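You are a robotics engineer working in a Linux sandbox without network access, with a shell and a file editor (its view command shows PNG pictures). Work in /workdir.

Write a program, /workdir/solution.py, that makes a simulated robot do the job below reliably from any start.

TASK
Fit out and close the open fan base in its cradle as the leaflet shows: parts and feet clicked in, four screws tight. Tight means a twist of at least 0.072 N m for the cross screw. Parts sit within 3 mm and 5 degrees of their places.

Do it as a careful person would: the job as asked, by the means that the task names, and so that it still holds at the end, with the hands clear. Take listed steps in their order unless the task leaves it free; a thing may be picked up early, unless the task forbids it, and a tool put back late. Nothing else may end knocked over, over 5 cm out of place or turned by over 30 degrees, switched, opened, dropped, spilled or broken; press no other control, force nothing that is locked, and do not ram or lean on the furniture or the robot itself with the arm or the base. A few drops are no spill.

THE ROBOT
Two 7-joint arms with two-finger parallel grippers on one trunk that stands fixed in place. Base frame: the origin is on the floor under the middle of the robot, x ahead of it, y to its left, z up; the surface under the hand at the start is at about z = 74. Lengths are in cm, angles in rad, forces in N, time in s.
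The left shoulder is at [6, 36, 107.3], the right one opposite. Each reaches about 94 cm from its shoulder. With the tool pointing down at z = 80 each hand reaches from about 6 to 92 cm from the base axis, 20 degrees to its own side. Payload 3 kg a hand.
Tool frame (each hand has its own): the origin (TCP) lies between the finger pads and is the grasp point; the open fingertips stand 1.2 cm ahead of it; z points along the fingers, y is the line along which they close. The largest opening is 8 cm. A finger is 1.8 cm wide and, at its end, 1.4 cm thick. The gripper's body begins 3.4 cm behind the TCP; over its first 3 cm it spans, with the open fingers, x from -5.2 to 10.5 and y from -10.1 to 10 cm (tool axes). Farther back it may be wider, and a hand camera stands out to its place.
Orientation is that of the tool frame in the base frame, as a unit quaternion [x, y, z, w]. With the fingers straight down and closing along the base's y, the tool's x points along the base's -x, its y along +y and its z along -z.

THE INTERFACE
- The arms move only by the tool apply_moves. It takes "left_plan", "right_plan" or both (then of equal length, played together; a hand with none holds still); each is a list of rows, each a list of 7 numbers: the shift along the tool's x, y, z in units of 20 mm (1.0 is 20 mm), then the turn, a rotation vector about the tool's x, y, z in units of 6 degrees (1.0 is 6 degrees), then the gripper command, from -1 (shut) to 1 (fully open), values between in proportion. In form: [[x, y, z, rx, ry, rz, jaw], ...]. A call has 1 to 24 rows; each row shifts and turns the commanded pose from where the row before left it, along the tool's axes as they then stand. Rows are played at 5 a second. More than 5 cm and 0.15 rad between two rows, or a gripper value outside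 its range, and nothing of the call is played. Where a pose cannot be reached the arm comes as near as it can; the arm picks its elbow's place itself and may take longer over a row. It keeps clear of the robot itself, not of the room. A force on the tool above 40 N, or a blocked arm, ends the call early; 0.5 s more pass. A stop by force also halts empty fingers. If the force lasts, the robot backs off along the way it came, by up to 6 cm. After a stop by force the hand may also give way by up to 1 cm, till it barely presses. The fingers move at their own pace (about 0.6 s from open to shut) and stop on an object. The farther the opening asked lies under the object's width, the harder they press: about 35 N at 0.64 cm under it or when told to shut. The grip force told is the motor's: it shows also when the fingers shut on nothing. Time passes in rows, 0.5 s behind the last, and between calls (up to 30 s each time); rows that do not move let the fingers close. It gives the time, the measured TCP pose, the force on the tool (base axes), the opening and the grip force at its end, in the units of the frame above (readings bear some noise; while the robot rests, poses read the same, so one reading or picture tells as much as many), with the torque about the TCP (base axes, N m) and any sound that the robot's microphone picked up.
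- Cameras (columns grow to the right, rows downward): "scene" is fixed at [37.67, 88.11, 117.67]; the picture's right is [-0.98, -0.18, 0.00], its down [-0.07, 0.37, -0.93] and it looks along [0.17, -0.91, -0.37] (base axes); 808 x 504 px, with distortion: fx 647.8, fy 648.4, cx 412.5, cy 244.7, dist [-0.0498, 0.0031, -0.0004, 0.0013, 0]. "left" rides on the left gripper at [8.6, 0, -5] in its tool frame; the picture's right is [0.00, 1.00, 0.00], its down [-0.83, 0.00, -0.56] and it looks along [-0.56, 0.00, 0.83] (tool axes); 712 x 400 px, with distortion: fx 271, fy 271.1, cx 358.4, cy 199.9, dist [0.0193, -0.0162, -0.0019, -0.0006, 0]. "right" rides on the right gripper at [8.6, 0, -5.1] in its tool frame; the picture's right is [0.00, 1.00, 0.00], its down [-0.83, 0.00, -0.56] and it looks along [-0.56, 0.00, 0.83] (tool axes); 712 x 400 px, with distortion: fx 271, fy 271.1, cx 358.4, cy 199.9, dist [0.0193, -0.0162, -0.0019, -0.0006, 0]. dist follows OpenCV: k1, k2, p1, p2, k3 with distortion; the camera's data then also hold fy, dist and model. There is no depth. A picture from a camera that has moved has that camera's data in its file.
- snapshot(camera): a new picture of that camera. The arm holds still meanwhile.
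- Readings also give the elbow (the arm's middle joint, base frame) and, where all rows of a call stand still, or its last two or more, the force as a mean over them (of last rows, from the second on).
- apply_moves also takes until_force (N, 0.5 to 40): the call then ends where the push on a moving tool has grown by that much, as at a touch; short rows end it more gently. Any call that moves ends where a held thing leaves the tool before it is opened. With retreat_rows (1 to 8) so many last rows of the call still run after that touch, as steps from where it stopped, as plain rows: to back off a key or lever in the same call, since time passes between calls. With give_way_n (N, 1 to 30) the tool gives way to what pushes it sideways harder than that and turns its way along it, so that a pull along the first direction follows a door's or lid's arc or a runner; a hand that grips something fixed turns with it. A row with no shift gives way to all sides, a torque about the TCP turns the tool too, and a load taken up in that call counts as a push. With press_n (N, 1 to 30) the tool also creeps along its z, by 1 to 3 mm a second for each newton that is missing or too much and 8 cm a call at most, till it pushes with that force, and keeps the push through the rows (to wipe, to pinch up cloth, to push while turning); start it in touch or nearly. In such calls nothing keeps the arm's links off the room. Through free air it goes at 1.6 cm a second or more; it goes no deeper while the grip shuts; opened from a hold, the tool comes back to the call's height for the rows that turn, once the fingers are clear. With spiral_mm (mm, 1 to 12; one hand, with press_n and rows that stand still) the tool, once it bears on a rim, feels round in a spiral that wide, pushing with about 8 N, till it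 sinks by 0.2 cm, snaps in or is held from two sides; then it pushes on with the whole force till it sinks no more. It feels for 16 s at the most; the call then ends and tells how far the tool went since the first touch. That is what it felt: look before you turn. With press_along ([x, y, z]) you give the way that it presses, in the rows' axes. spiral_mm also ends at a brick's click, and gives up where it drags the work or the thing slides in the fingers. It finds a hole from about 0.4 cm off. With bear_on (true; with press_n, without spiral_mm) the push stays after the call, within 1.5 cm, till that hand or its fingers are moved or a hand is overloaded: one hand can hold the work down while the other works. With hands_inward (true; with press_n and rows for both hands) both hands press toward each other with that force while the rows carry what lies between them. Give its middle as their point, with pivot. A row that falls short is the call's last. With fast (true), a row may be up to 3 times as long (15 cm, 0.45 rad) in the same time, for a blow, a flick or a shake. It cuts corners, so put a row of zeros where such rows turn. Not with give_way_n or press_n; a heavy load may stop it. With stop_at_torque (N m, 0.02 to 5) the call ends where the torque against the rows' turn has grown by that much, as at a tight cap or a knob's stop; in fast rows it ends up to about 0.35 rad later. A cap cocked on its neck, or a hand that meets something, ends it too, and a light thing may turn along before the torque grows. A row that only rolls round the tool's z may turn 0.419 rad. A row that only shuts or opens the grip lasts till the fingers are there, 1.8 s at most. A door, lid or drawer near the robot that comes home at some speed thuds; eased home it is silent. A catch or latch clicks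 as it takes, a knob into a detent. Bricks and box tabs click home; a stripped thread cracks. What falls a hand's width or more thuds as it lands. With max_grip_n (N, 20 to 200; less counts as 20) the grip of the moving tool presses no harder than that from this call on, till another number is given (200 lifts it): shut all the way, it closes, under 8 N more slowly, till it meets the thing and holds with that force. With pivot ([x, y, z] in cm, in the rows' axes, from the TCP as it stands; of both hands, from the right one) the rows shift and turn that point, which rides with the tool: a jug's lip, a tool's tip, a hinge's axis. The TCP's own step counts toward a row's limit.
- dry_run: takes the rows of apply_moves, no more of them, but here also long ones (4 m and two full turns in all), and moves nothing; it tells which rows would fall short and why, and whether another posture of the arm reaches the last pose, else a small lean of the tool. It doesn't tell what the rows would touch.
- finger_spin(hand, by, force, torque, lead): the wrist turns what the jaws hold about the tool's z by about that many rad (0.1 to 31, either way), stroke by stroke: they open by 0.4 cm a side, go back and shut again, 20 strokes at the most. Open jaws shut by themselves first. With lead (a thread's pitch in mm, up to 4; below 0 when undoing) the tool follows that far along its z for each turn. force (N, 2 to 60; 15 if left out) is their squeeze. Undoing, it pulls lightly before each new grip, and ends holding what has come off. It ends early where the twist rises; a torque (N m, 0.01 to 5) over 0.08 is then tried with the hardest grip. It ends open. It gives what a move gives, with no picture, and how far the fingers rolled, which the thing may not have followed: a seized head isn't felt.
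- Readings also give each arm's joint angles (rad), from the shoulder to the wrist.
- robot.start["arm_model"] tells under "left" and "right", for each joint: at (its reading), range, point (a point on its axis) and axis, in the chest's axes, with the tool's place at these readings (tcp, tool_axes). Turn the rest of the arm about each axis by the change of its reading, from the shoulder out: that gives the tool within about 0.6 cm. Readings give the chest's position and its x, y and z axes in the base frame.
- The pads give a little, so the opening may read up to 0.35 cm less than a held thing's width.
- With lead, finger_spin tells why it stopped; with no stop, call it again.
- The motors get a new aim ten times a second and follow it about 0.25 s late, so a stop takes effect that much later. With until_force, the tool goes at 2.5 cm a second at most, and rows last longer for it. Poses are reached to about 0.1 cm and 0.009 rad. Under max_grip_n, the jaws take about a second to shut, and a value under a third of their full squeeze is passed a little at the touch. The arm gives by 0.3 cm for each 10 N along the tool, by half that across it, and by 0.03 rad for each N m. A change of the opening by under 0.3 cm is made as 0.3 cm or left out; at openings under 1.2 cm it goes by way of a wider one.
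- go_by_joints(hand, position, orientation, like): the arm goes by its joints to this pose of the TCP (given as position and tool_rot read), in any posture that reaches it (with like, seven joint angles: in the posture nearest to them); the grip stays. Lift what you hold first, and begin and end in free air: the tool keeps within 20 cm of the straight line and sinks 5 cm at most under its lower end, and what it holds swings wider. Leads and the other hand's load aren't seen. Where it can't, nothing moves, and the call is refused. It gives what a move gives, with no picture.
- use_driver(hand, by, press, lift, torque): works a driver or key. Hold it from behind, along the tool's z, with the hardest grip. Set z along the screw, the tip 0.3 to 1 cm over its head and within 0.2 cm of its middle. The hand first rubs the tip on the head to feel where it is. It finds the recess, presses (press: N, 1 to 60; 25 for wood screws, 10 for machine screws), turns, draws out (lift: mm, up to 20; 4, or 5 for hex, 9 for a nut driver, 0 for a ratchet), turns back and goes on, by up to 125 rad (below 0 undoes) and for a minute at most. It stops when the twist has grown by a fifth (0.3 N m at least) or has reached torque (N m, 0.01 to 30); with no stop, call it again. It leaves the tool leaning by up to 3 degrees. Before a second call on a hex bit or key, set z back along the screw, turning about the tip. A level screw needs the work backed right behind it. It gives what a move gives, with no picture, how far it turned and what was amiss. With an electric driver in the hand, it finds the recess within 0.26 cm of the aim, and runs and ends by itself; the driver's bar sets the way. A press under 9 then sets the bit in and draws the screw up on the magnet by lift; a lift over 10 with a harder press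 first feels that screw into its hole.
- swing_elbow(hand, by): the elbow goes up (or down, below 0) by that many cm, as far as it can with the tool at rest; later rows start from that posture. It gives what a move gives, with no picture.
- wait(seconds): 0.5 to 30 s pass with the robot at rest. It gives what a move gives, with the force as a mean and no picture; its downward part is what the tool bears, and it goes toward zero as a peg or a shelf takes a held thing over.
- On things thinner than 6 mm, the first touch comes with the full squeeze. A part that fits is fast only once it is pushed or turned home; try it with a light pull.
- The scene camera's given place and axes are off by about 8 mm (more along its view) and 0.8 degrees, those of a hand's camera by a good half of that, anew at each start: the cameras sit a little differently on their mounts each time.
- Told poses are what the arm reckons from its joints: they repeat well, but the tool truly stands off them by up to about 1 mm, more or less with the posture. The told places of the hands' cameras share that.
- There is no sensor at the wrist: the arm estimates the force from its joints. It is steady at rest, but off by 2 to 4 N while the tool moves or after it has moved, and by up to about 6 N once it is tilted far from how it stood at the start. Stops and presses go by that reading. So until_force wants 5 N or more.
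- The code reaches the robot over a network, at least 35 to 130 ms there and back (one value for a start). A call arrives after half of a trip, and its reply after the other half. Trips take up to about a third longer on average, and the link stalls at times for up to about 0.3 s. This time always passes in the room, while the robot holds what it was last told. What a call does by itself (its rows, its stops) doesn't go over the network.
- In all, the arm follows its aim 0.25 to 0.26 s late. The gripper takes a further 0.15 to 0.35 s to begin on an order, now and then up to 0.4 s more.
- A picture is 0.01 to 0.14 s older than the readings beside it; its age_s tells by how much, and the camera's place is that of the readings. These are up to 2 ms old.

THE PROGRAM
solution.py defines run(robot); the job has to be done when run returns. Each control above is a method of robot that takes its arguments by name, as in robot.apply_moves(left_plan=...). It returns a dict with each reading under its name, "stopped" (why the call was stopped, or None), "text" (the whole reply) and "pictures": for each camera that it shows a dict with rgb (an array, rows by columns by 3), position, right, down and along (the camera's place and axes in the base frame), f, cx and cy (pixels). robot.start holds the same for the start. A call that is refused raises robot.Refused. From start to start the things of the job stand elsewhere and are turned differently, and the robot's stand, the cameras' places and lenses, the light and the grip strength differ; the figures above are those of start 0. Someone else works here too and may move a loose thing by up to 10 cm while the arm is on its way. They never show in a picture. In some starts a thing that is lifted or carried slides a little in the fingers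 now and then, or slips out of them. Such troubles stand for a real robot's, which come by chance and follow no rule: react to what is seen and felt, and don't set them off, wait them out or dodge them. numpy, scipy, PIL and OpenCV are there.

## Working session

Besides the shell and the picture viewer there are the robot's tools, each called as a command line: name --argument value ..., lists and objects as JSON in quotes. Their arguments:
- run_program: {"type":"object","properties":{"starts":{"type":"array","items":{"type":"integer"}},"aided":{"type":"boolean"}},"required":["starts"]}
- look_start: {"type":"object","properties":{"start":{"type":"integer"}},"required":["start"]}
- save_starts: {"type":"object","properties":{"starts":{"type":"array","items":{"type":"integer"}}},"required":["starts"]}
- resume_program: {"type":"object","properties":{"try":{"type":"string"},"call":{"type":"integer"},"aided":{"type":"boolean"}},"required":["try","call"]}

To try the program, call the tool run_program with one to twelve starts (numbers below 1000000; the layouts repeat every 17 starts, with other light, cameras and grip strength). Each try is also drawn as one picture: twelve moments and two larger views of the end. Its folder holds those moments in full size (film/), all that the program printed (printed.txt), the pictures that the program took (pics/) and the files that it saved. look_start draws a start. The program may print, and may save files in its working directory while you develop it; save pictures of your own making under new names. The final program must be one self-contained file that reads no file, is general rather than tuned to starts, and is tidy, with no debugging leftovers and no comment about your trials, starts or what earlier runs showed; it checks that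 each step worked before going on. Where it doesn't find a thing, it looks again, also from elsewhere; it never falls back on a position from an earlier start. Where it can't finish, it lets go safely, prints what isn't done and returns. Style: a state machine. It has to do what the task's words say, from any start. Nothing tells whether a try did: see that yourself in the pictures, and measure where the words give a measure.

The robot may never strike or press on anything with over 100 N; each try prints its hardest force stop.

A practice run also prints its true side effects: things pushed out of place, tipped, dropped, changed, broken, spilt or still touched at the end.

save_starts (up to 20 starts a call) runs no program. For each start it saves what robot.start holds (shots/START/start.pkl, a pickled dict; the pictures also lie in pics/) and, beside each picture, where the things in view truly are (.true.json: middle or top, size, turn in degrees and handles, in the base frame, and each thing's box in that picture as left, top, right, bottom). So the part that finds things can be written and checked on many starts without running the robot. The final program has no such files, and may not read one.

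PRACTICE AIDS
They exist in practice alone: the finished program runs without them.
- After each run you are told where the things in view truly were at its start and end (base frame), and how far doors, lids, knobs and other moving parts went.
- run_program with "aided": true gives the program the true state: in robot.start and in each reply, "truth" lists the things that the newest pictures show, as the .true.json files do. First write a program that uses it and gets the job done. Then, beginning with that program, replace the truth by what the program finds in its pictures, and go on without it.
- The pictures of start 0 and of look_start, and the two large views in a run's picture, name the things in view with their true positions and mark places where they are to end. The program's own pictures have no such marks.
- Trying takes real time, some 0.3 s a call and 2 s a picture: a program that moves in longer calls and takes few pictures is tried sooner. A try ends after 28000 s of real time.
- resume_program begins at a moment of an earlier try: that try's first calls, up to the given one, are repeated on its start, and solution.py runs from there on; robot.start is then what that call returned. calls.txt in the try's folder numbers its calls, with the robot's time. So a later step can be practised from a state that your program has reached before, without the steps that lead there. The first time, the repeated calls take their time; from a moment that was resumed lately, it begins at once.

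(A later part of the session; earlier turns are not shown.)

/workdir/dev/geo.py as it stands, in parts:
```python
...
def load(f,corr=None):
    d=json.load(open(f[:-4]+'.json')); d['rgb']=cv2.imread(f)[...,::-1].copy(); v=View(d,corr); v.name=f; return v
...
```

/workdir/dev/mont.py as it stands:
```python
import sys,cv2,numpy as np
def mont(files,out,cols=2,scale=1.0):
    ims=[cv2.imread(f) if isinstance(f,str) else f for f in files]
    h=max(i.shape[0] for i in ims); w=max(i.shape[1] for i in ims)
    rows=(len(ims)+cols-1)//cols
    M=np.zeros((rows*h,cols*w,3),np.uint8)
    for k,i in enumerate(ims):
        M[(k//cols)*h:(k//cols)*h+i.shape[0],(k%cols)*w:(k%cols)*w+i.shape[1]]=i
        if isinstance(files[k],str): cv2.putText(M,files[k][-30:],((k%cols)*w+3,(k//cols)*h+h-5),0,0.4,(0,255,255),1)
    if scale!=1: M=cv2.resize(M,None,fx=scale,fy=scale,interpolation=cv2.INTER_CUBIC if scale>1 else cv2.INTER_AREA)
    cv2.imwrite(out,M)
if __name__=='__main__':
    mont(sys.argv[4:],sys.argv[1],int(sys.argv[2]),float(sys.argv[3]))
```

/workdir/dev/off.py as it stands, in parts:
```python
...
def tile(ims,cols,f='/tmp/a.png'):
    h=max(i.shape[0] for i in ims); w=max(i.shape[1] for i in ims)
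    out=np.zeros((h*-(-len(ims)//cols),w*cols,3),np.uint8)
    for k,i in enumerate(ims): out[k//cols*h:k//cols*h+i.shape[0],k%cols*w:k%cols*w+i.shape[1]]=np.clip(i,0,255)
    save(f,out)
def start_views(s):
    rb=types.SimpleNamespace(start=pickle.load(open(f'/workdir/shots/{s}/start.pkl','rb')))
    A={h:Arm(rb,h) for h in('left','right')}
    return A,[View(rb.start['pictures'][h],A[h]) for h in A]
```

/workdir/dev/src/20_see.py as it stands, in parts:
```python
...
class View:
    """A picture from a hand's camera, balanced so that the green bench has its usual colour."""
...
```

```bash
cd /workdir && cat dev/src/30_arm.py dev/src/40_plan.py dev/rec.py dev/off.py dev/lay.py dev/e10.py
```

```text
# ---------------------------------------------------------------------------------- moving

def hand_rot(angles):
    """The tool's axes for (yaw, pitch, roll). All zero: fingers down, camera toward the robot.

    A positive pitch lowers the camera's side of the hand.
    """
    turn = Rotation.from_euler('ZYX', np.asarray(angles, float) * [1, -1, 1], degrees=True)
    return turn.as_matrix() * [-1, 1, -1]


def hand_angles(R, near_yaw):
    a = Rotation.from_matrix(R * [-1, 1, -1]).as_euler('ZYX', degrees=True) * [1, -1, 1]
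    a[..., 0] = near_yaw + wrap(a[..., 0] - near_yaw)
    return a


def finger_points(width):
    """Points on the fingers' outside, in the tool frame."""
    across = span(-0.9, 0.9, 0.6)
    one = np.vstack([lattice(across, span(0, 1.45, 0.5), [1.2]), lattice([-0.9, 0.9], [0, 1.5], [0.4, -0.6]),
                     lattice([-1, 0, 1], [2.1], [-1.6]), lattice([-1, 0, 1], [2.7], [-2.8])]) + [0, width / 2, 0]
    return np.vstack([one, one * [1, -1, 1]])


HAND_POINTS = np.vstack([
    lattice([-1.8, 0, 1.8], span(-10.1, 10.1, 1.5), [-3.4]),       # palm
    lattice([-3.2, 3.2], span(-10.1, 10.1, 3), [-8]),
    lattice([-3.4, -5.3], [-2, 0, 2], [-4.4]),                     # box behind the palm
    lattice([4, 6.5], [-2.3, 0, 2.3], [-5]),                       # camera on its bracket
    lattice([8.5, 10.5], [-2.3, 0, 2.3], [-3.5]),
    lattice([11.8], [-2.3, 2.3], [-5.6]),
    ring(4.6, -12, 8), ring(6, -18, 8), ring(6, -26, 8)])          # wrist


class Ground:
    """Heights of all that stands on the bench, on a grid round the cradle."""
    CELL = 0.1
    CORNER = np.array([-45.0, -75.0])
    SIZE = (950, 1350)
    MARGINS = (0.1, 0.5, 1.2)

    def __init__(self, cradle, solids=()):
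        self.to_cradle = cradle.inv()
        heights = np.full(self.SIZE, TABLE, np.float32)
        x = self.CORNER[0] + self.CELL * np.arange(self.SIZE[0])[:, None]
        y = self.CORNER[1] + self.CELL * np.arange(self.SIZE[1])[None, :]
        for edge, low, high in LEAFLETS:
            heights += np.clip((x - edge) * 1.5, 0, 28) * ((low < y) & (y < high))
        for points in sorted(FIXTURES + [self.to_cradle(s) for s in solids], key=lambda s: s[:, 2].max()):
            hull = cv2.convexHull(np.round((points[:, 1::-1] - self.CORNER[::-1]) / self.CELL).astype(np.int32))
            cv2.fillConvexPoly(heights, hull, float(points[:, 2].max()))
        sizes = [2 * round(m / self.CELL) + 1 for m in self.MARGINS]
        self.maps = [cv2.dilate(heights, cv2.getStructuringElement(cv2.MORPH_ELLIPSE, (n, n))) for n in sizes]

    def gap(self, points, margin=0):
        """How high the points are above what is under them, widened by one of the MARGINS."""
        cell = np.round((self.to_cradle(points)[..., :2] - self.CORNER) / self.CELL).astype(int)
        cell = np.clip(cell, 0, np.array(self.SIZE) - 1)
        return points[..., 2] - self.maps[margin][cell[..., 0], cell[..., 1]]

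    def clearance(self, points, pos, R, margin):
        return self.gap(points @ np.swapaxes(R, -1, -2) + pos[..., None, :], margin).min(-1)

    def room(self, pos, angles, width, margin=0):
        """Free height under a hand; its body is given a wider berth than its fingers."""
        R = hand_rot(angles)
        return np.minimum(self.clearance(finger_points(width), pos, R, margin),
                          self.clearance(HAND_POINTS, pos, R, min(margin + 1, 2)) - 0.2)


class Arm:
    """One arm. It keeps the commanded pose, since the robot takes steps from that."""
    UPPER, FORE, WRIST, FLANGE = 32.66, 39.28, 8.8, 20.7
    REACH = 71.0

    def __init__(self, robot, side):
        self.robot, self.side = robot, side
        self.sign = 1 if side == 'left' else -1
        model = robot.start['arm_model'][side]
        self.shoulder = np.add(robot.start['chest position'], model['point'][0])
        self.twist_range = np.sort(self.sign * np.degrees(model['range'][6]))
        self.reply = robot.start
        self.angles = np.zeros(3)
        self.jaw = 8.0
        self.mount = np.zeros(6)               # how the camera sits off its told place: shift, turn
        self.gain = np.ones(3, np.float32)     # the camera's colour balance
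        self.sync()

    def read(self, name):
        return np.array(self.reply[f'{self.side}_{name}'], float)

    @property
    def tool(self):
        return Pose(self.read('position'), Rotation.from_quat(self.read('tool_rot')).as_matrix())

    @property
    def width(self):
        return float(self.read('width'))

    def sync(self):
        self.pos, self.angles = self.tool.p, hand_angles(self.tool.R, self.angles[0])

    def posture(self, pos, angles):
        """Spare reach (cm), spare turn of the last joint, wrist bend and wrist centre."""
        R = hand_rot(angles)
        z = R[..., 2]
        flange = pos - self.FLANGE * z
        forearm = unit((flange - self.shoulder) * [1, 1, 0])
        for _ in range(3):
            back = -unit(forearm - z * dot(forearm, z)[..., None])
            wrist = flange + self.WRIST * back
            line = wrist - self.shoulder
            length = np.linalg.norm(line, axis=-1)
            cosine = (length ** 2 + self.FORE ** 2 - self.UPPER ** 2) / (2 * length * self.FORE)
            slope = np.arcsin(line[..., 2] / length) - np.arccos(np.clip(cosine, -1, 1)) - 0.212
            forearm = unit(line * [1, 1, 0]) * np.cos(slope)[..., None] + UP * np.sin(slope)[..., None]
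        rough = np.asarray(angles)[..., 0] - heading(line)
        twist = rough + wrap(np.degrees(np.arctan2(dot(back, R[..., 1]), dot(back, R[..., 0]))) - rough)
        spare = np.minimum(twist - self.twist_range[0], self.twist_range[1] - twist)
        bend = np.degrees(np.arccos(np.clip(dot(forearm, z), -1, 1)))
        return np.minimum(self.REACH - length, length - 24), spare, bend, wrist

    def reaches(self, pos, angles, spare_turn=8):
        reach, turn, bend, wrist = self.posture(pos, angles)
        return (reach > 0) & (turn > spare_turn) & (bend > 10) & (wrist[..., 2] > TABLE + 11)

    def play(self, rows, **options):
        """Plays rows of (shift in cm, turn in degrees, opening in cm). True if none was cut short."""
        rows = np.array(rows, float) / [2, 2, 2, 6, 6, 6, 4] - [0, 0, 0, 0, 0, 0, 1]
        for first in range(0, len(rows), 24):
            plan = {self.side + '_plan': rows[first:first + 24].tolist()}
            self.reply = self.robot.apply_moves(**plan, **options)
            if self.reply['stopped'] or 'out of reach' in self.reply['text']:
                return False
        return True

    def rows(self, path, step=4.5):
        """Rows that lead through the poses (position, angles) of a path."""
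        rows, last = [], np.r_[self.pos, self.angles]
        for pos, angles in path:
            goal = np.r_[pos, angles]
            count = max(np.linalg.norm(goal[:3] - last[:3]) / step, np.linalg.norm(goal[3:] - last[3:]) / 8, 1)
            poses = np.linspace(last, goal, int(np.ceil(count)) + 1)
            R = hand_rot(poses[:, 3:])
            shifts = np.einsum('nij,ni->nj', R[:-1], np.diff(poses[:, :3], axis=0))
            turns = Rotation.from_matrix(R[:-1].transpose(0, 2, 1) @ R[1:]).as_rotvec(degrees=True)
            rows += [[*shift, *turn, self.jaw] for shift, turn in zip(shifts, turns)]
            last = goal
        return rows

    def follow(self, path, step=4.5):
        if not self.play(self.rows(path, step)):
            self.sync()
            raise Trouble(f"the {self.side} arm stopped: {self.reply['stopped'] or 'out of reach'}")
        self.pos, self.angles = (np.array(v, float) for v in path[-1])

    def go(self, pos, angles=None, step=4.5):
        self.follow([(pos, self.angles if angles is None else angles)], step)

    def rise(self, height, step=4.5):
        """Goes straight up, and takes up the commanded pose anew if pressing has shifted it."""
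        self.go(self.pos + height * UP, step=step)
        off = Rotation.from_matrix(self.tool.R.T @ hand_rot(self.angles)).magnitude()
        if np.linalg.norm(self.tool.p - self.pos) > 0.2 or off > 0.012:
            self.sync()

    def route(self, ground, pos, angles, load=None, via=()):
        """A path to a pose that arches over what is in the way and stays within reach."""
        corners = np.array([self.pos, *via, pos], float)
        lengths = np.r_[0, np.cumsum(np.linalg.norm(np.diff(corners, axis=0), axis=1) + 1e-6)]
        turn = np.subtract(angles, self.angles)
        t = np.linspace(0, 1, int(max(lengths[-1] / 4, np.linalg.norm(turn) / 7.5)) + 2)
        points = np.column_stack([np.interp(t * lengths[-1], lengths, c) for c in corners.T])
        turns = self.angles + t[:, None] * turn
        inner = np.minimum(t, 1 - t)
        if abs(turn[0]) > 40:
            turns[:, 1:] *= np.clip(1 - inner / 0.35, 0, 1)[:, None]
        berth = np.clip(0.25 * lengths[-1] + 0.04 * np.abs(turn).sum(), 0.3, 1.6)
        for _ in range(3):
            free = ground.room(points, turns, max(self.jaw, self.width), 2)
            if load is not None:
                free = np.minimum(free, ground.clearance(load, points, hand_rot(turns), 2))
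            needed = np.pad(points[:, 2] + berth - free, 1, mode='edge')
            points[:, 2] = np.max([points[:, 2], needed[:-2], needed[1:-1], needed[2:]], axis=0)
            short = np.maximum(0, -self.posture(points, turns)[0]) * (inner > 0) * (apart(points, self.shoulder) > 50)
            points -= unit((points - self.shoulder) * [1, 1, 0]) * short[:, None]
        return list(zip(points, turns)) + [(pos, angles)]

    def shoot(self):
        return View(self.robot.snapshot(camera=self.side)['pictures'][self.side], self)


# ---------------------------------------------------------------------------------- planning

CAMERA = Pose((8.6, 0, -5), np.column_stack([(0, 1, 0), (-0.829, 0, -0.559), (-0.559, 0, 0.829)]))

# Camera stations round the cradle: x, y, height above the bench, the hand's yaw and pitch.
TOURS = {'left': [(-22, 13, 27, 0, -15), (-12, 1, 22, 0, 0), (1, 2, 27, 55, -8),
                  (0, 13, 22, -90, -10), (16, 9, 23, -180, -25), (4, 0, 20, -180, -30)],
         'right': [(-22, -17, 27, 0, -15), (-12, -6, 22, 0, 0), (3, -14, 27, -65, -12),
                   (0, -17, 22, 90, -10), (16, -11, 23, 180, -25), (4, -4, 20, 180, -30)]}

# Where a thing stands in close looks: degrees right and down in the picture, and its distance.
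CLOSE_LOOKS = np.array([(0, -23, 12), (30, 2, 14), (-30, 2, 14)], float)


def within_reach(arm, pos, angles):
    """The position, drawn toward the shoulder as far as need be."""
    for _ in range(3):
        pos = pos - unit((pos - arm.shoulder) * [1, 1, 0]) * max(0, -arm.posture(pos, angles)[0])
    return pos


def station(arm, frame, x, y, height, yaw, pitch):
    angles = np.array([frame.yaw + yaw, pitch, 0])
    return within_reach(arm, frame([x, y, TABLE + height]) - hand_rot(angles) @ CAMERA.p, angles), angles


def plan_looks(arm, ground, point, avoid_yaws=()):
    """Hand poses for close looks at a point from several sides: (cost, positions, angles)."""
    angles = lattice(span(-240, 240, 15), [0, -15, -30], [0])
    R = hand_rot(angles)[:, None]
    rays = R @ CAMERA.R @ unit(np.c_[np.tan(np.radians(CLOSE_LOOKS[:, :2])), np.ones(3)])[..., None]
    rays = rays[..., 0]
    pos = point - rays * CLOSE_LOOKS[:, 2:] - R @ CAMERA.p
    cost = np.abs(angles[:, 0] - arm.angles[0]) / 120 - angles[:, 1] / 30
    for i in range(len(CLOSE_LOOKS)):
        for _ in range(3):
            back = np.maximum(0, 1 - ground.room(pos[:, i], angles, 8, 2)) / -rays[:, i, 2]
            pos[:, i] -= rays[:, i] * back[:, None]
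            cost += back / 3
        sight = point - rays[:, i, None] * span(2, 10, 0.5)[:, None]
        cost += 3 * (ground.gap(sight - UP, 1).min(1) < 0)
        cost += 1000 * ~(arm.reaches(pos[:, i], angles) & (ground.room(pos[:, i], angles, 8, 2) > 0.5))
    for yaw in avoid_yaws:
        cost += 6 * (np.abs(wrap(angles[:, 0] - yaw)) < 80)
    best = cost.argmin()
    return cost[best], pos[best], angles[best]


# ---- dev recorder
import pickle as _pk
_LOG=[]; TAG=['']
_shoot=Arm.shoot
def _rec(self):
    v=_shoot(self)
    _LOG.append(dict(side=self.side,tag=TAG[0],reply={k:x for k,x in self.reply.items() if k not in('pictures','text','arm_model')},mount=self.mount.copy(),told=v.told.p,jaw=self.jaw))
    _pk.dump(_LOG,open('views.pkl','wb')); return v
Arm.shoot=_rec
import glob,pickle,numpy as np,types,json,cv2,time,sys,os
for f in sorted(glob.glob('/workdir/dev/src/*.py')): exec(compile(open(f).read(),f,'exec'))
from lay import things
np.set_printoptions(precision=2,suppress=True,linewidth=200)
def save(f,img): cv2.imwrite(f,np.ascontiguousarray(np.clip(img,0,255).astype(np.uint8)[...,::-1]))
def tile(ims,cols,f='/tmp/a.png'):
    h=max(i.shape[0] for i in ims); w=max(i.shape[1] for i in ims)
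    out=np.zeros((h*-(-len(ims)//cols),w*cols,3),np.uint8)
    for k,i in enumerate(ims): out[k//cols*h:k//cols*h+i.shape[0],k%cols*w:k%cols*w+i.shape[1]]=np.clip(i,0,255)
    save(f,out)
def start_views(s):
    rb=types.SimpleNamespace(start=pickle.load(open(f'/workdir/shots/{s}/start.pkl','rb')))
    A={h:Arm(rb,h) for h in('left','right')}
    return A,[View(rb.start['pictures'][h],A[h]) for h in A]
import json,glob,numpy as np,pickle
ab={'hanger plate':'PL','run capacitor':'C','speed switch':'W','terminal block':'T','cross screw':'s','rubber foot':'f','red screwdriver':'D'}
def things(s):
    T=[]
    for f in glob.glob(f'/workdir/shots/{s%17}/pics/*.true.json'):
        for t in json.load(open(f))['things']:
            if not any(u['name']==t['name'] and u['centre']==t['centre'] for u in T): T.append(t)
    return T
if __name__=='__main__':
  for s in range(17):
    T=things(s)
    B=np.round(np.array([t for t in T if t['name']=='hanger plate'][0]['centre'])-[18,0,0])
    b=[t['centre'] for t in T if t['name']=='open fan base']
    if b: B=np.array(b[0])
    st=pickle.load(open(f'shots/{s}/start.pkl','rb'))
    out=[]
    for t in sorted(T,key=lambda t:t['name']):
        if t['name'] in ab:
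            c=np.array(t['centre']); r=''.join(h for h,y in (('L',36),('R',-36)) if np.hypot(c[0]-6,c[1]-y)<78.5)
            out.append('%s(%.0f,%.0f%s%s)%s'%(ab[t['name']],*(c-B)[:2],' t%d'%t['tilt'] if t['tilt']>3 else '',' y%d'%t['yaw'] if ab[t['name']] in('D','PL') else '',r or '!'))
    print(s,B[:2],len(b),' '.join(out))
LAY={0: [('hanger plate', [77.2, 11.0, 74.6]), ('run capacitor', [66.2, 35.2, 74.9]), ('speed switch', [40.8, 10.6, 75.0]), ('terminal block', [46.1, 19.6, 74.9]), ('cross screw', [45.8, -16.2, 74.8]), ('cross screw', [78.0, 11.7, 76.1]), ('cross screw', [44.9, -8.1, 74.8]), ('cross screw', [45.2, 8.5, 74.8]), ('rubber foot', [76.3, 8.2, 75.1]), ('rubber foot', [77.6, -5.3, 75.0]), ('rubber foot', [73.2, -1.6, 75.0]), ('red screwdriver', [57.7, -23.3, 75.5])], 1: [('hanger plate', [76.7, -7.1, 74.6]), ('run capacitor', [67.0, 9.9, 74.9]), ('speed switch', [49.8, 14.7, 75.0]), ('terminal block', [44.1, 6.5, 74.9]), ('cross screw', [49.3, -1.3, 74.8]), ('cross screw', [73.3, -26.0, 74.8]), ('cross screw', [81.1, -5.2, 74.9]), ('cross screw', [77.9, -0.8, 74.9]), ('rubber foot', [71.2, -14.5, 75.0]), ('rubber foot', [49.1, -18.1, 74.9]), ('rubber foot', [43.9, -27.0, 75.0]), ('red screwdriver', [62.1, -39.3, 75.5])], 2: [('hanger plate', [81.3, -12.5, 74.6]), ('run capacitor', [64.3, 16.6, 74.9]), ('speed switch', [73.8, 12.9, 75.0]), ('terminal block', [60.6, 10.4, 74.9]), ('cross screw', [76.4, -32.9, 74.8]), ('cross screw', [72.3, 2.4, 76.0]), ('cross screw', [50.5, -33.6, 74.8]), ('cross screw', [83.0, -17.4, 74.9]), ('rubber foot', [51.1, -28.9, 75.0]), ('rubber foot', [51.6, -4.5, 75.0]), ('rubber foot', [83.7, -28.3, 75.0])], 3: [('hanger plate', [77.2, 1.0, 74.6]), ('run capacitor', [49.4, 23.2, 74.9]), ('speed switch', [43.5, 14.4, 75.0]), ('terminal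 block', [60.3, 19.2, 74.9]), ('cross screw', [73.2, 3.4, 74.9]), ('cross screw', [72.6, -11.8, 74.8]), ('cross screw', [45.4, -2.3, 74.8]), ('cross screw', [75.3, 11.4, 74.9]), ('rubber foot', [59.6, -14.8, 74.9]), ('rubber foot', [69.1, -14.4, 74.9]), ('rubber foot', [48.5, -13.6, 75.0]), ('red screwdriver', [66.6, -28.9, 75.5])], 4: [('hanger plate', [77.2, 1.0, 74.6]), ('run capacitor', [41.6, -8.4, 74.9]), ('speed switch', [42.1, 19.4, 75.0]), ('terminal block', [54.7, 26.2, 74.9]), ('cross screw', [43.7, -1.6, 74.8]), ('cross screw', [78.1, -15.8, 74.8]), ('cross screw', [60.5, -13.9, 74.3]), ('cross screw', [78.2, 3.5, 74.9]), ('rubber foot', [54.3, -15.2, 75.2]), ('rubber foot', [46.6, -8.1, 74.9]), ('rubber foot', [69.9, -16.2, 75.0]), ('red screwdriver', [74.0, -29.9, 75.5])], 5: [('hanger plate', [76.8, -8.3, 74.6]), ('run capacitor', [62.1, 16.6, 74.9]), ('speed switch', [78.0, 16.7, 75.0]), ('terminal block', [58.8, 9.2, 74.9]), ('cross screw', [44.7, -25.1, 74.8]), ('cross screw', [79.7, -8.5, 74.9]), ('cross screw', [48.2, -14.7, 74.8]), ('cross screw', [70.4, -24.0, 74.8]), ('rubber foot', [44.5, -6.6, 75.0]), ('rubber foot', [47.7, -28.9, 75.0]), ('rubber foot', [76.8, -16.6, 75.1]), ('red screwdriver', [66.7, -42.4, 75.5])], 6: [('hanger plate', [77.2, -6.4, 74.6]), ('run capacitor', [50.7, 8.7, 74.9]), ('speed switch', [61.7, 9.9, 75.0]), ('terminal block', [73.0, 13.5, 74.9]), ('cross screw', [50.8, -24.5, 74.8]), ('cross screw', [47.1, -18.1, 74.8]), ('cross screw', [69.8, -15.8, 74.8]), ('cross screw', [45.5, -13.8, 74.8]), ('rubber foot', [47.6, -3.6, 75.0]), ('rubber foot', [44.7, -0.2, 75.0]), ('rubber foot', [77.0, -15.4, 75.1]), ('red screwdriver', [74.5, -36.6, 75.5])], 7: [('hanger plate', [77.2, 1.0, 74.6]), ('run capacitor', [75.5, 26.7, 74.9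]), ('speed switch', [43.4, 2.4, 75.0]), ('terminal block', [63.8, 24.7, 74.9]), ('cross screw', [43.0, 10.3, 74.8]), ('cross screw', [71.5, 1.4, 74.9]), ('cross screw', [65.8, -14.6, 74.8]), ('cross screw', [73.8, 4.6, 74.9]), ('rubber foot', [43.4, -11.2, 75.0]), ('rubber foot', [77.3, -19.5, 75.0]), ('rubber foot', [72.7, -6.9, 75.1]), ('red screwdriver', [71.7, -29.1, 75.5])], 8: [('hanger plate', [81.6, -3.9, 74.6]), ('run capacitor', [45.5, 19.8, 74.9]), ('speed switch', [42.8, 5.2, 75.0]), ('terminal block', [81.1, 22.2, 74.9]), ('cross screw', [53.2, -9.5, 74.8]), ('cross screw', [84.3, -4.0, 74.9]), ('cross screw', [52.1, -22.8, 74.8]), ('cross screw', [84.1, -18.9, 74.8]), ('rubber foot', [49.7, -1.2, 75.0]), ('rubber foot', [48.9, -9.1, 75.0]), ('rubber foot', [74.5, -18.5, 75.0]), ('red screwdriver', [70.1, -33.0, 75.5])], 9: [('hanger plate', [81.5, -4.7, 74.6]), ('run capacitor', [45.4, -10.5, 74.9]), ('speed switch', [47.3, 19.4, 75.0]), ('terminal block', [65.6, 15.0, 74.9]), ('cross screw', [80.1, -14.9, 74.9]), ('cross screw', [53.6, 5.0, 74.8]), ('cross screw', [75.4, -8.5, 74.8]), ('cross screw', [82.2, 5.5, 74.9]), ('rubber foot', [66.8, -18.9, 75.0]), ('rubber foot', [53.9, -22.9, 75.0]), ('rubber foot', [78.5, -8.6, 75.1]), ('red screwdriver', [67.8, -37.1, 75.5])], 10: [('hanger plate', [77.2, 1.0, 74.6]), ('run capacitor', [64.2, 23.0, 74.9]), ('speed switch', [77.8, 18.9, 75.0]), ('terminal block', [82.1, 27.4, 74.9]), ('cross screw', [47.5, 2.1, 74.8]), ('cross screw', [69.2, -15.9, 74.8]), ('cross screw', [68.8, -21.1, 74.8]), ('cross screw', [69.7, 11.4, 74.8]), ('rubber foot', [75.2, -8.9, 75.1]), ('rubber foot', [49.1, -10.0, 75.0]), ('rubber foot', [46.8, -17.9, 75.0]), ('red screwdriver', [64.7, -27.0, 75.5])], 11: [('hanger plate', [82.3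, 11.4, 74.6]), ('run capacitor', [49.7, 9.5, 74.9]), ('speed switch', [63.2, 31.8, 75.0]), ('terminal block', [51.3, 30.3, 74.9]), ('cross screw', [76.4, 10.7, 74.9]), ('cross screw', [48.2, -5.0, 74.8]), ('cross screw', [53.8, -9.0, 74.8]), ('cross screw', [87.0, 7.4, 74.9]), ('rubber foot', [63.4, -16.8, 74.9]), ('rubber foot', [79.3, 7.1, 75.1]), ('rubber foot', [81.4, -9.2, 75.0]), ('red screwdriver', [68.9, -22.5, 75.5])], 12: [('hanger plate', [77.2, -4.0, 74.6]), ('run capacitor', [51.4, 13.6, 74.9]), ('speed switch', [46.2, 2.5, 75.0]), ('terminal block', [79.9, 14.8, 74.9]), ('cross screw', [68.4, -12.5, 74.8]), ('cross screw', [69.7, 5.0, 74.8]), ('cross screw', [43.3, -2.2, 74.8]), ('cross screw', [43.4, -17.1, 74.8]), ('rubber foot', [77.8, -4.6, 76.3]), ('rubber foot', [70.8, -9.1, 75.0]), ('rubber foot', [76.6, -24.0, 75.0]), ('red screwdriver', [60.0, -37.9, 75.5])], 13: [('hanger plate', [76.5, -0.6, 74.6]), ('run capacitor', [78.5, 15.7, 74.9]), ('speed switch', [52.4, 28.3, 75.0]), ('terminal block', [43.8, -0.1, 74.9]), ('cross screw', [46.8, -5.3, 74.8]), ('cross screw', [78.5, -10.1, 74.9]), ('cross screw', [81.1, -7.8, 74.9]), ('cross screw', [48.2, -1.5, 74.8]), ('rubber foot', [77.9, -5.0, 75.1]), ('rubber foot', [50.3, -14.9, 75.0]), ('rubber foot', [46.1, -16.2, 75.0]), ('red screwdriver', [72.3, -24.8, 75.5])], 14: [('hanger plate', [77.2, 1.0, 74.6]), ('run capacitor', [43.2, 4.0, 74.9]), ('speed switch', [71.0, 22.3, 75.0]), ('terminal block', [63.5, 28.0, 74.9]), ('cross screw', [48.4, 9.5, 74.8]), ('cross screw', [75.1, -21.6, 74.8]), ('cross screw', [79.2, -5.1, 74.9]), ('cross screw', [44.0, -14.3, 74.8]), ('rubber foot', [73.8, -8.6, 75.1]), ('rubber foot', [68.9, -17.0, 75.0]), ('rubber foot', [69.7, -22.1, 75.0]), ('red screwdriver',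 [62.7, -31.6, 75.5])], 15: [('hanger plate', [76.8, 4.9, 74.6]), ('run capacitor', [42.2, 4.7, 74.9]), ('speed switch', [51.1, 14.5, 75.0]), ('terminal block', [62.0, 22.3, 74.9]), ('cross screw', [44.1, -0.7, 74.8]), ('cross screw', [76.8, -2.0, 74.9]), ('cross screw', [74.6, -6.8, 74.8]), ('cross screw', [74.9, 4.2, 74.9]), ('rubber foot', [79.0, -19.4, 75.0]), ('rubber foot', [68.9, -17.4, 74.9]), ('rubber foot', [44.3, -19.8, 75.0]), ('red screwdriver', [63.3, -35.1, 75.5])], 16: [('hanger plate', [76.7, 3.3, 74.6]), ('run capacitor', [51.9, 24.8, 74.9]), ('speed switch', [67.5, 22.6, 75.0]), ('terminal block', [43.5, 15.7, 74.9]), ('cross screw', [71.8, 6.0, 74.9]), ('cross screw', [48.2, -6.8, 74.8]), ('cross screw', [64.3, -14.4, 74.8]), ('cross screw', [53.1, -13.4, 74.8]), ('rubber foot', [44.8, -22.3, 75.0]), ('rubber foot', [74.5, -0.2, 75.1]), ('rubber foot', [47.9, 6.7, 75.0]), ('red screwdriver', [65.1, -31.1, 75.5])]}

def run(robot):
    A={h:Arm(robot,h) for h in('left','right')}
    C,sc=find_cradle([View(robot.start['pictures'][h],A[h]) for h in A])
    cap=[t['centre'] for t in robot.start['truth'] if t['name']=='run capacitor'][0]
    T=min(LAY.values(),key=lambda l:apart([c for n,c in l if n=='run capacitor'][0],np.array(cap)))
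    G=Ground(C,[ring(2,77.2)+[c[0],c[1],0] for n,c in T])
    todo={h:[] for h in A}
    for n,c in T:
        if n!='hanger plate': todo[min(A,key=lambda h:apart(c,A[h].shoulder))].append((n,np.array(c)))
    park=lambda a:a.follow(a.route(G,np.array([38,a.sign*50,108.]),np.zeros(3)))
    park(A['right'])
    for h,a in A.items():
        TAG[0]='tour'
        for st in TOURS[h]:
            try: a.follow(a.route(G,*station(a,C,*st))); a.shoot()
            except Trouble as e: print(st,e,a.reply['text'][-200:])
        for n,c in sorted(todo[h],key=lambda t:-t[1][0]):
            cost,P,ang=plan_looks(a,G,c); TAG[0]=(n,c)
            if cost>500: print('no look',n,c); continue
            try:
                for p in P: a.follow(a.route(G,p+(6*UP if 'driver' in n else 0),ang)); a.shoot()
            except Trouble as e: print(n,e,a.reply['text'][-200:])
            if a.read('elbow')[2]<112: print(n,c,ang,a.read('elbow'))
        if h=='left': park(a)
```

```bash
cd /workdir && cat dev/v.py && cat dev/ba1.py
```

```text
# v.py out cols scale [r] files[:x0,y0,x1,y1]
import sys,cv2,numpy as np
from mont import mont
a=sys.argv[1:]; out,cols,scale=a[0],int(a[1]),float(a[2]); a=a[3:]
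rot=a[0]=='r'
if rot:a=a[1:]
ims=[]
for f in a:
    f,_,b=f.partition(':'); i=cv2.imread(f)
    if b: x0,y0,x1,y1=map(int,b.split(',')); i=i[y0:y1,x0:x1]
    if rot:i=i[::-1,::-1]
    ims.append(np.ascontiguousarray(i))
mont(ims,out,cols,scale)
from geo import *
import pickle
fs=sorted(glob.glob('../runs/003_start0/pics/*_left.png'))[:23]+['../runs/002_start0/pics/%03d_left.png'%i for i in (16,18,22,25,28,31)]
V=[load(f) for f in fs]
v=load('../runs/002_start0/pics/016_left.png')
def px(a,b): return [619-a/2,349-(b-600)/2]
F=[]
for a,b in [(220,825),(221,970),(788,836),(788,953)]: F.append(['boss',v.hit(px(a,b),79.6)])
for a,b in [(221,732),(223,1062),(812,728),(812,1059)]: F.append(['dot',v.hit(px(a,b),75.25)])
for a,b in [(986,735),(986,833),(986,930),(986,1027)]: F.append(['hole',v.hit(px(a,b),76)])
v=load('../runs/002_start0/pics/022_left.png')
for a,b in [(220,153),(214,214),(465,150),(474,198),(241,182),(414,134),(425,220)]: F.append(['hole',v.hit([711-a,399-b],74.1)])
def tmpl(kind,res):
    R={'boss':.62,'dot':.62,'hole':.5}[kind]; n=int(R/res); r=np.hypot(*np.mgrid[-n:n+1,-n:n+1])*res
    e=lambda a:np.clip((a-r)/0.08+.5,0,1)
    return {'boss':e(.5)-1.3*e(.22),'dot':e(.35),'hole':-e(.22)}[kind].astype(np.float32)
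def meas(v,kind,P,rad):
    res=.025; T=tmpl(kind,res); n=T.shape[0]//2
    uv=v.proj(P)
    if not(15<uv[0]<697 and 15<uv[1]<385): return None
    im,G=v.top(P,rad+n*res,rad+n*res,res); g=im.astype(np.float32)[...,2 if kind=='dot' else 0]
    m=cv2.matchTemplate(g,T,cv2.TM_CCOEFF_NORMED); i,j=np.unravel_index(m.argmax(),m.shape)
    if m[i,j]<.75 or i in(0,len(m)-1) or j in (0,len(m)-1): return None
    f=lambda a,b,c:(a-c)/(2*(a-2*b+c))
    return v.proj(G[i+n,j+n]-res*np.array([f(*m[i-1:i+2,j]),f(*m[i,j-1:j+2]),0]))
c=np.zeros(6); X=np.array([f[1] for f in F])
for rad in (1.3,.6,.3):
    O=[(k,i,meas(v,F[i][0],X[i],rad)) for k,v in enumerate(V) for i in range(len(F))]; O=[o for o in O if o[2] is not None]
    def res(x):
        for v in V: v.set(x[:6])
        Y=x[6:].reshape(-1,3); U=[v.proj(Y) for v in V]
        return np.concatenate([U[k][i]-uv for k,i,uv in O])
    r=least_squares(res,np.r_[c,X.ravel()],loss='soft_l1',f_scale=.5,x_scale='jac'); c=r.x[:6]; X=r.x[6:].reshape(-1,3); e=res(r.x).reshape(-1,2)
    print(len(O),np.sqrt((e**2).mean()),np.median(abs(e)),c.round(4))
for f,x in zip(F,X): print(f[0],x.round(3))
for k in range(len(V)):
    m=[j for j,o in enumerate(O) if o[0]==k]
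    if m: print(k,len(m),e[m].mean(0).round(2),e[m].std(0).round(2),end=' | ')
pickle.dump((c,X),open('ba1.pkl','wb'))
```

```bash
cd /workdir && cat >> dev/off.py <<'EOF'
def load_pic(f):
    d=json.load(open(f[:-4]+'.json')); d['rgb']=cv2.imread(f)[...,::-1]; return d
def load_run(d):
    """-> arms, views (each with .tag, .file)"""
    d=d if d.startswith('/') else glob.glob(f'/workdir/runs/{d}')[0]
    s=int(d.split('start')[-1])
    A,_=start_views(s%17)
    L=pickle.load(open(d+'/views.pkl','rb'))
    fs=[f for f in sorted(glob.glob(d+'/pics/*.png'),key=lambda f:int(os.path.basename(f).split('_')[0])) if not os.path.basename(f).startswith('000') and 'scene' not in f]
    V=[]
    for l,f in zip(L,fs):
        a=A[l['side']]; a.reply=l['reply']; v=View(load_pic(f),a); v.tag=l['tag']; v.file=f; v.log=l
        assert np.linalg.norm(v.told.p-l['told'])<.05,(f,v.told.p,l['told'])
        a.mount=l['mount']; V.append(v)
    return A,V
DATA={int(d.split('start')[-1]):d for d in glob.glob('/workdir/runs/02[01]_start*')}
EOF
cd dev && ls ../runs/021_start0 && ls ../runs/021_start0/pics | head -20 && cat ../runs/021_start0/pics/001_left.json && python -c "
from off import *
A,V=load_run(DATA[0])
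print(len(V),[v.tag if v.tag=='tour' else v.tag[0] for v in V])
tile([v.image for v in V if v.tag=='tour'],3)
"
```

```text
calls.txt
film
film.png
pics
printed.txt
solution.py
views.pkl
000_left.json
000_left.png
000_right.json
000_right.png
000_scene.json
000_scene.png
003_left.json
003_left.png
006_left.json
006_left.png
008_left.json
008_left.png
011_left.json
011_left.png
013_left.json
013_left.png
016_left.json
016_left.png
018_left.json
018_left.pngcat: ../runs/021_start0/pics/001_left.json: No such file or directory
```

View /tmp/a.png

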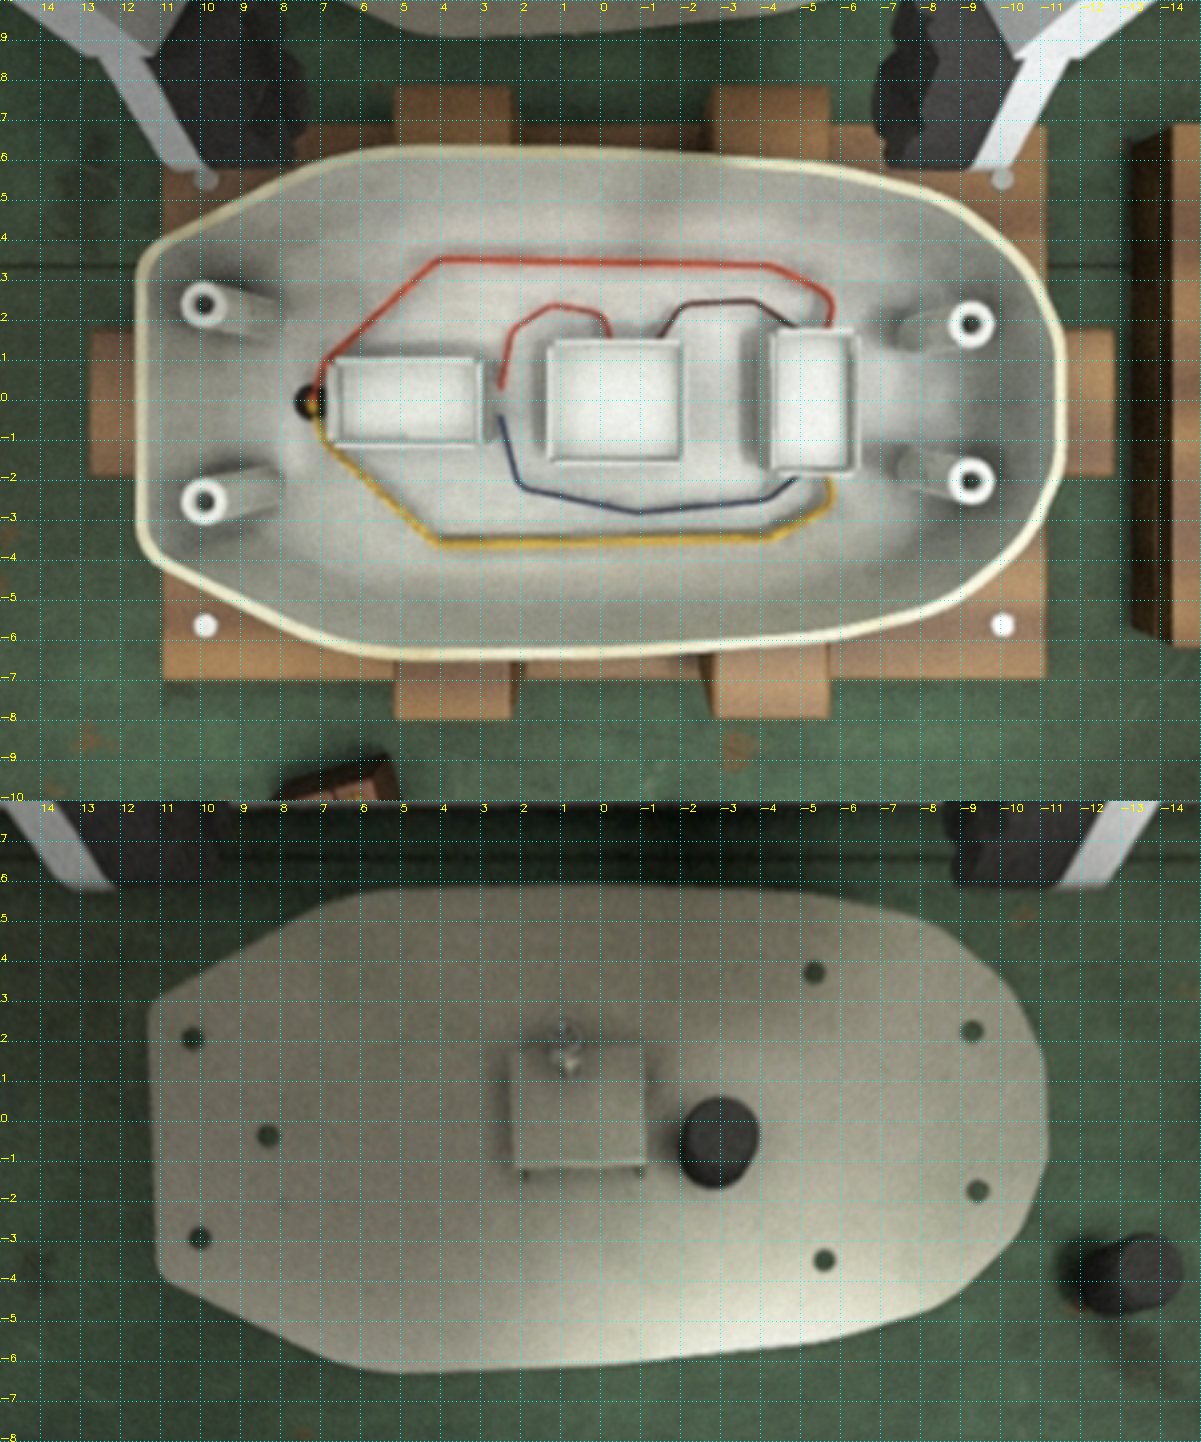

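```bash
cd /workdir/dev && cat ../runs/021_start0/pics/003_left.json | tr -d ' \n'; python -c "
from off import *
A,V=load_run(DATA[0])
print(len(V),[v.tag if v.tag=='tour' else v.tag[0][:5] for v in V])
tile([v.image for v in V if v.tag=='tour'],3)
"
```

```text
{"position":[37.39,24.72,101.02],"right":[0.016,0.9999,0.006],"down":[0.9434,-0.0171,0.3313],"along":[0.3314,0.0004,-0.9435],"f":271.0,"cx":358.4,"cy":199.9,"fy":271.1,"dist":[0.0193,-0.0162,-0.0019,-0.0006,0],"model":"radial","age_s":0.023}45 ['tour', 'tour', 'tour', 'tour', 'tour', 'tour', 'cross', 'cross', 'cross', 'rubbe', 'rubbe', 'rubbe', 'run c', 'run c', 'run c', 'termi', 'termi', 'termi', 'cross', 'cross', 'cross', 'speed', 'speed', 'speed', 'tour', 'tour', 'tour', 'tour', 'tour', 'tour', 'rubbe', 'rubbe', 'rubbe', 'rubbe', 'rubbe', 'rubbe', 'red s', 'red s', 'red s', 'cross', 'cross', 'cross', 'cross', 'cross', 'cross']
```

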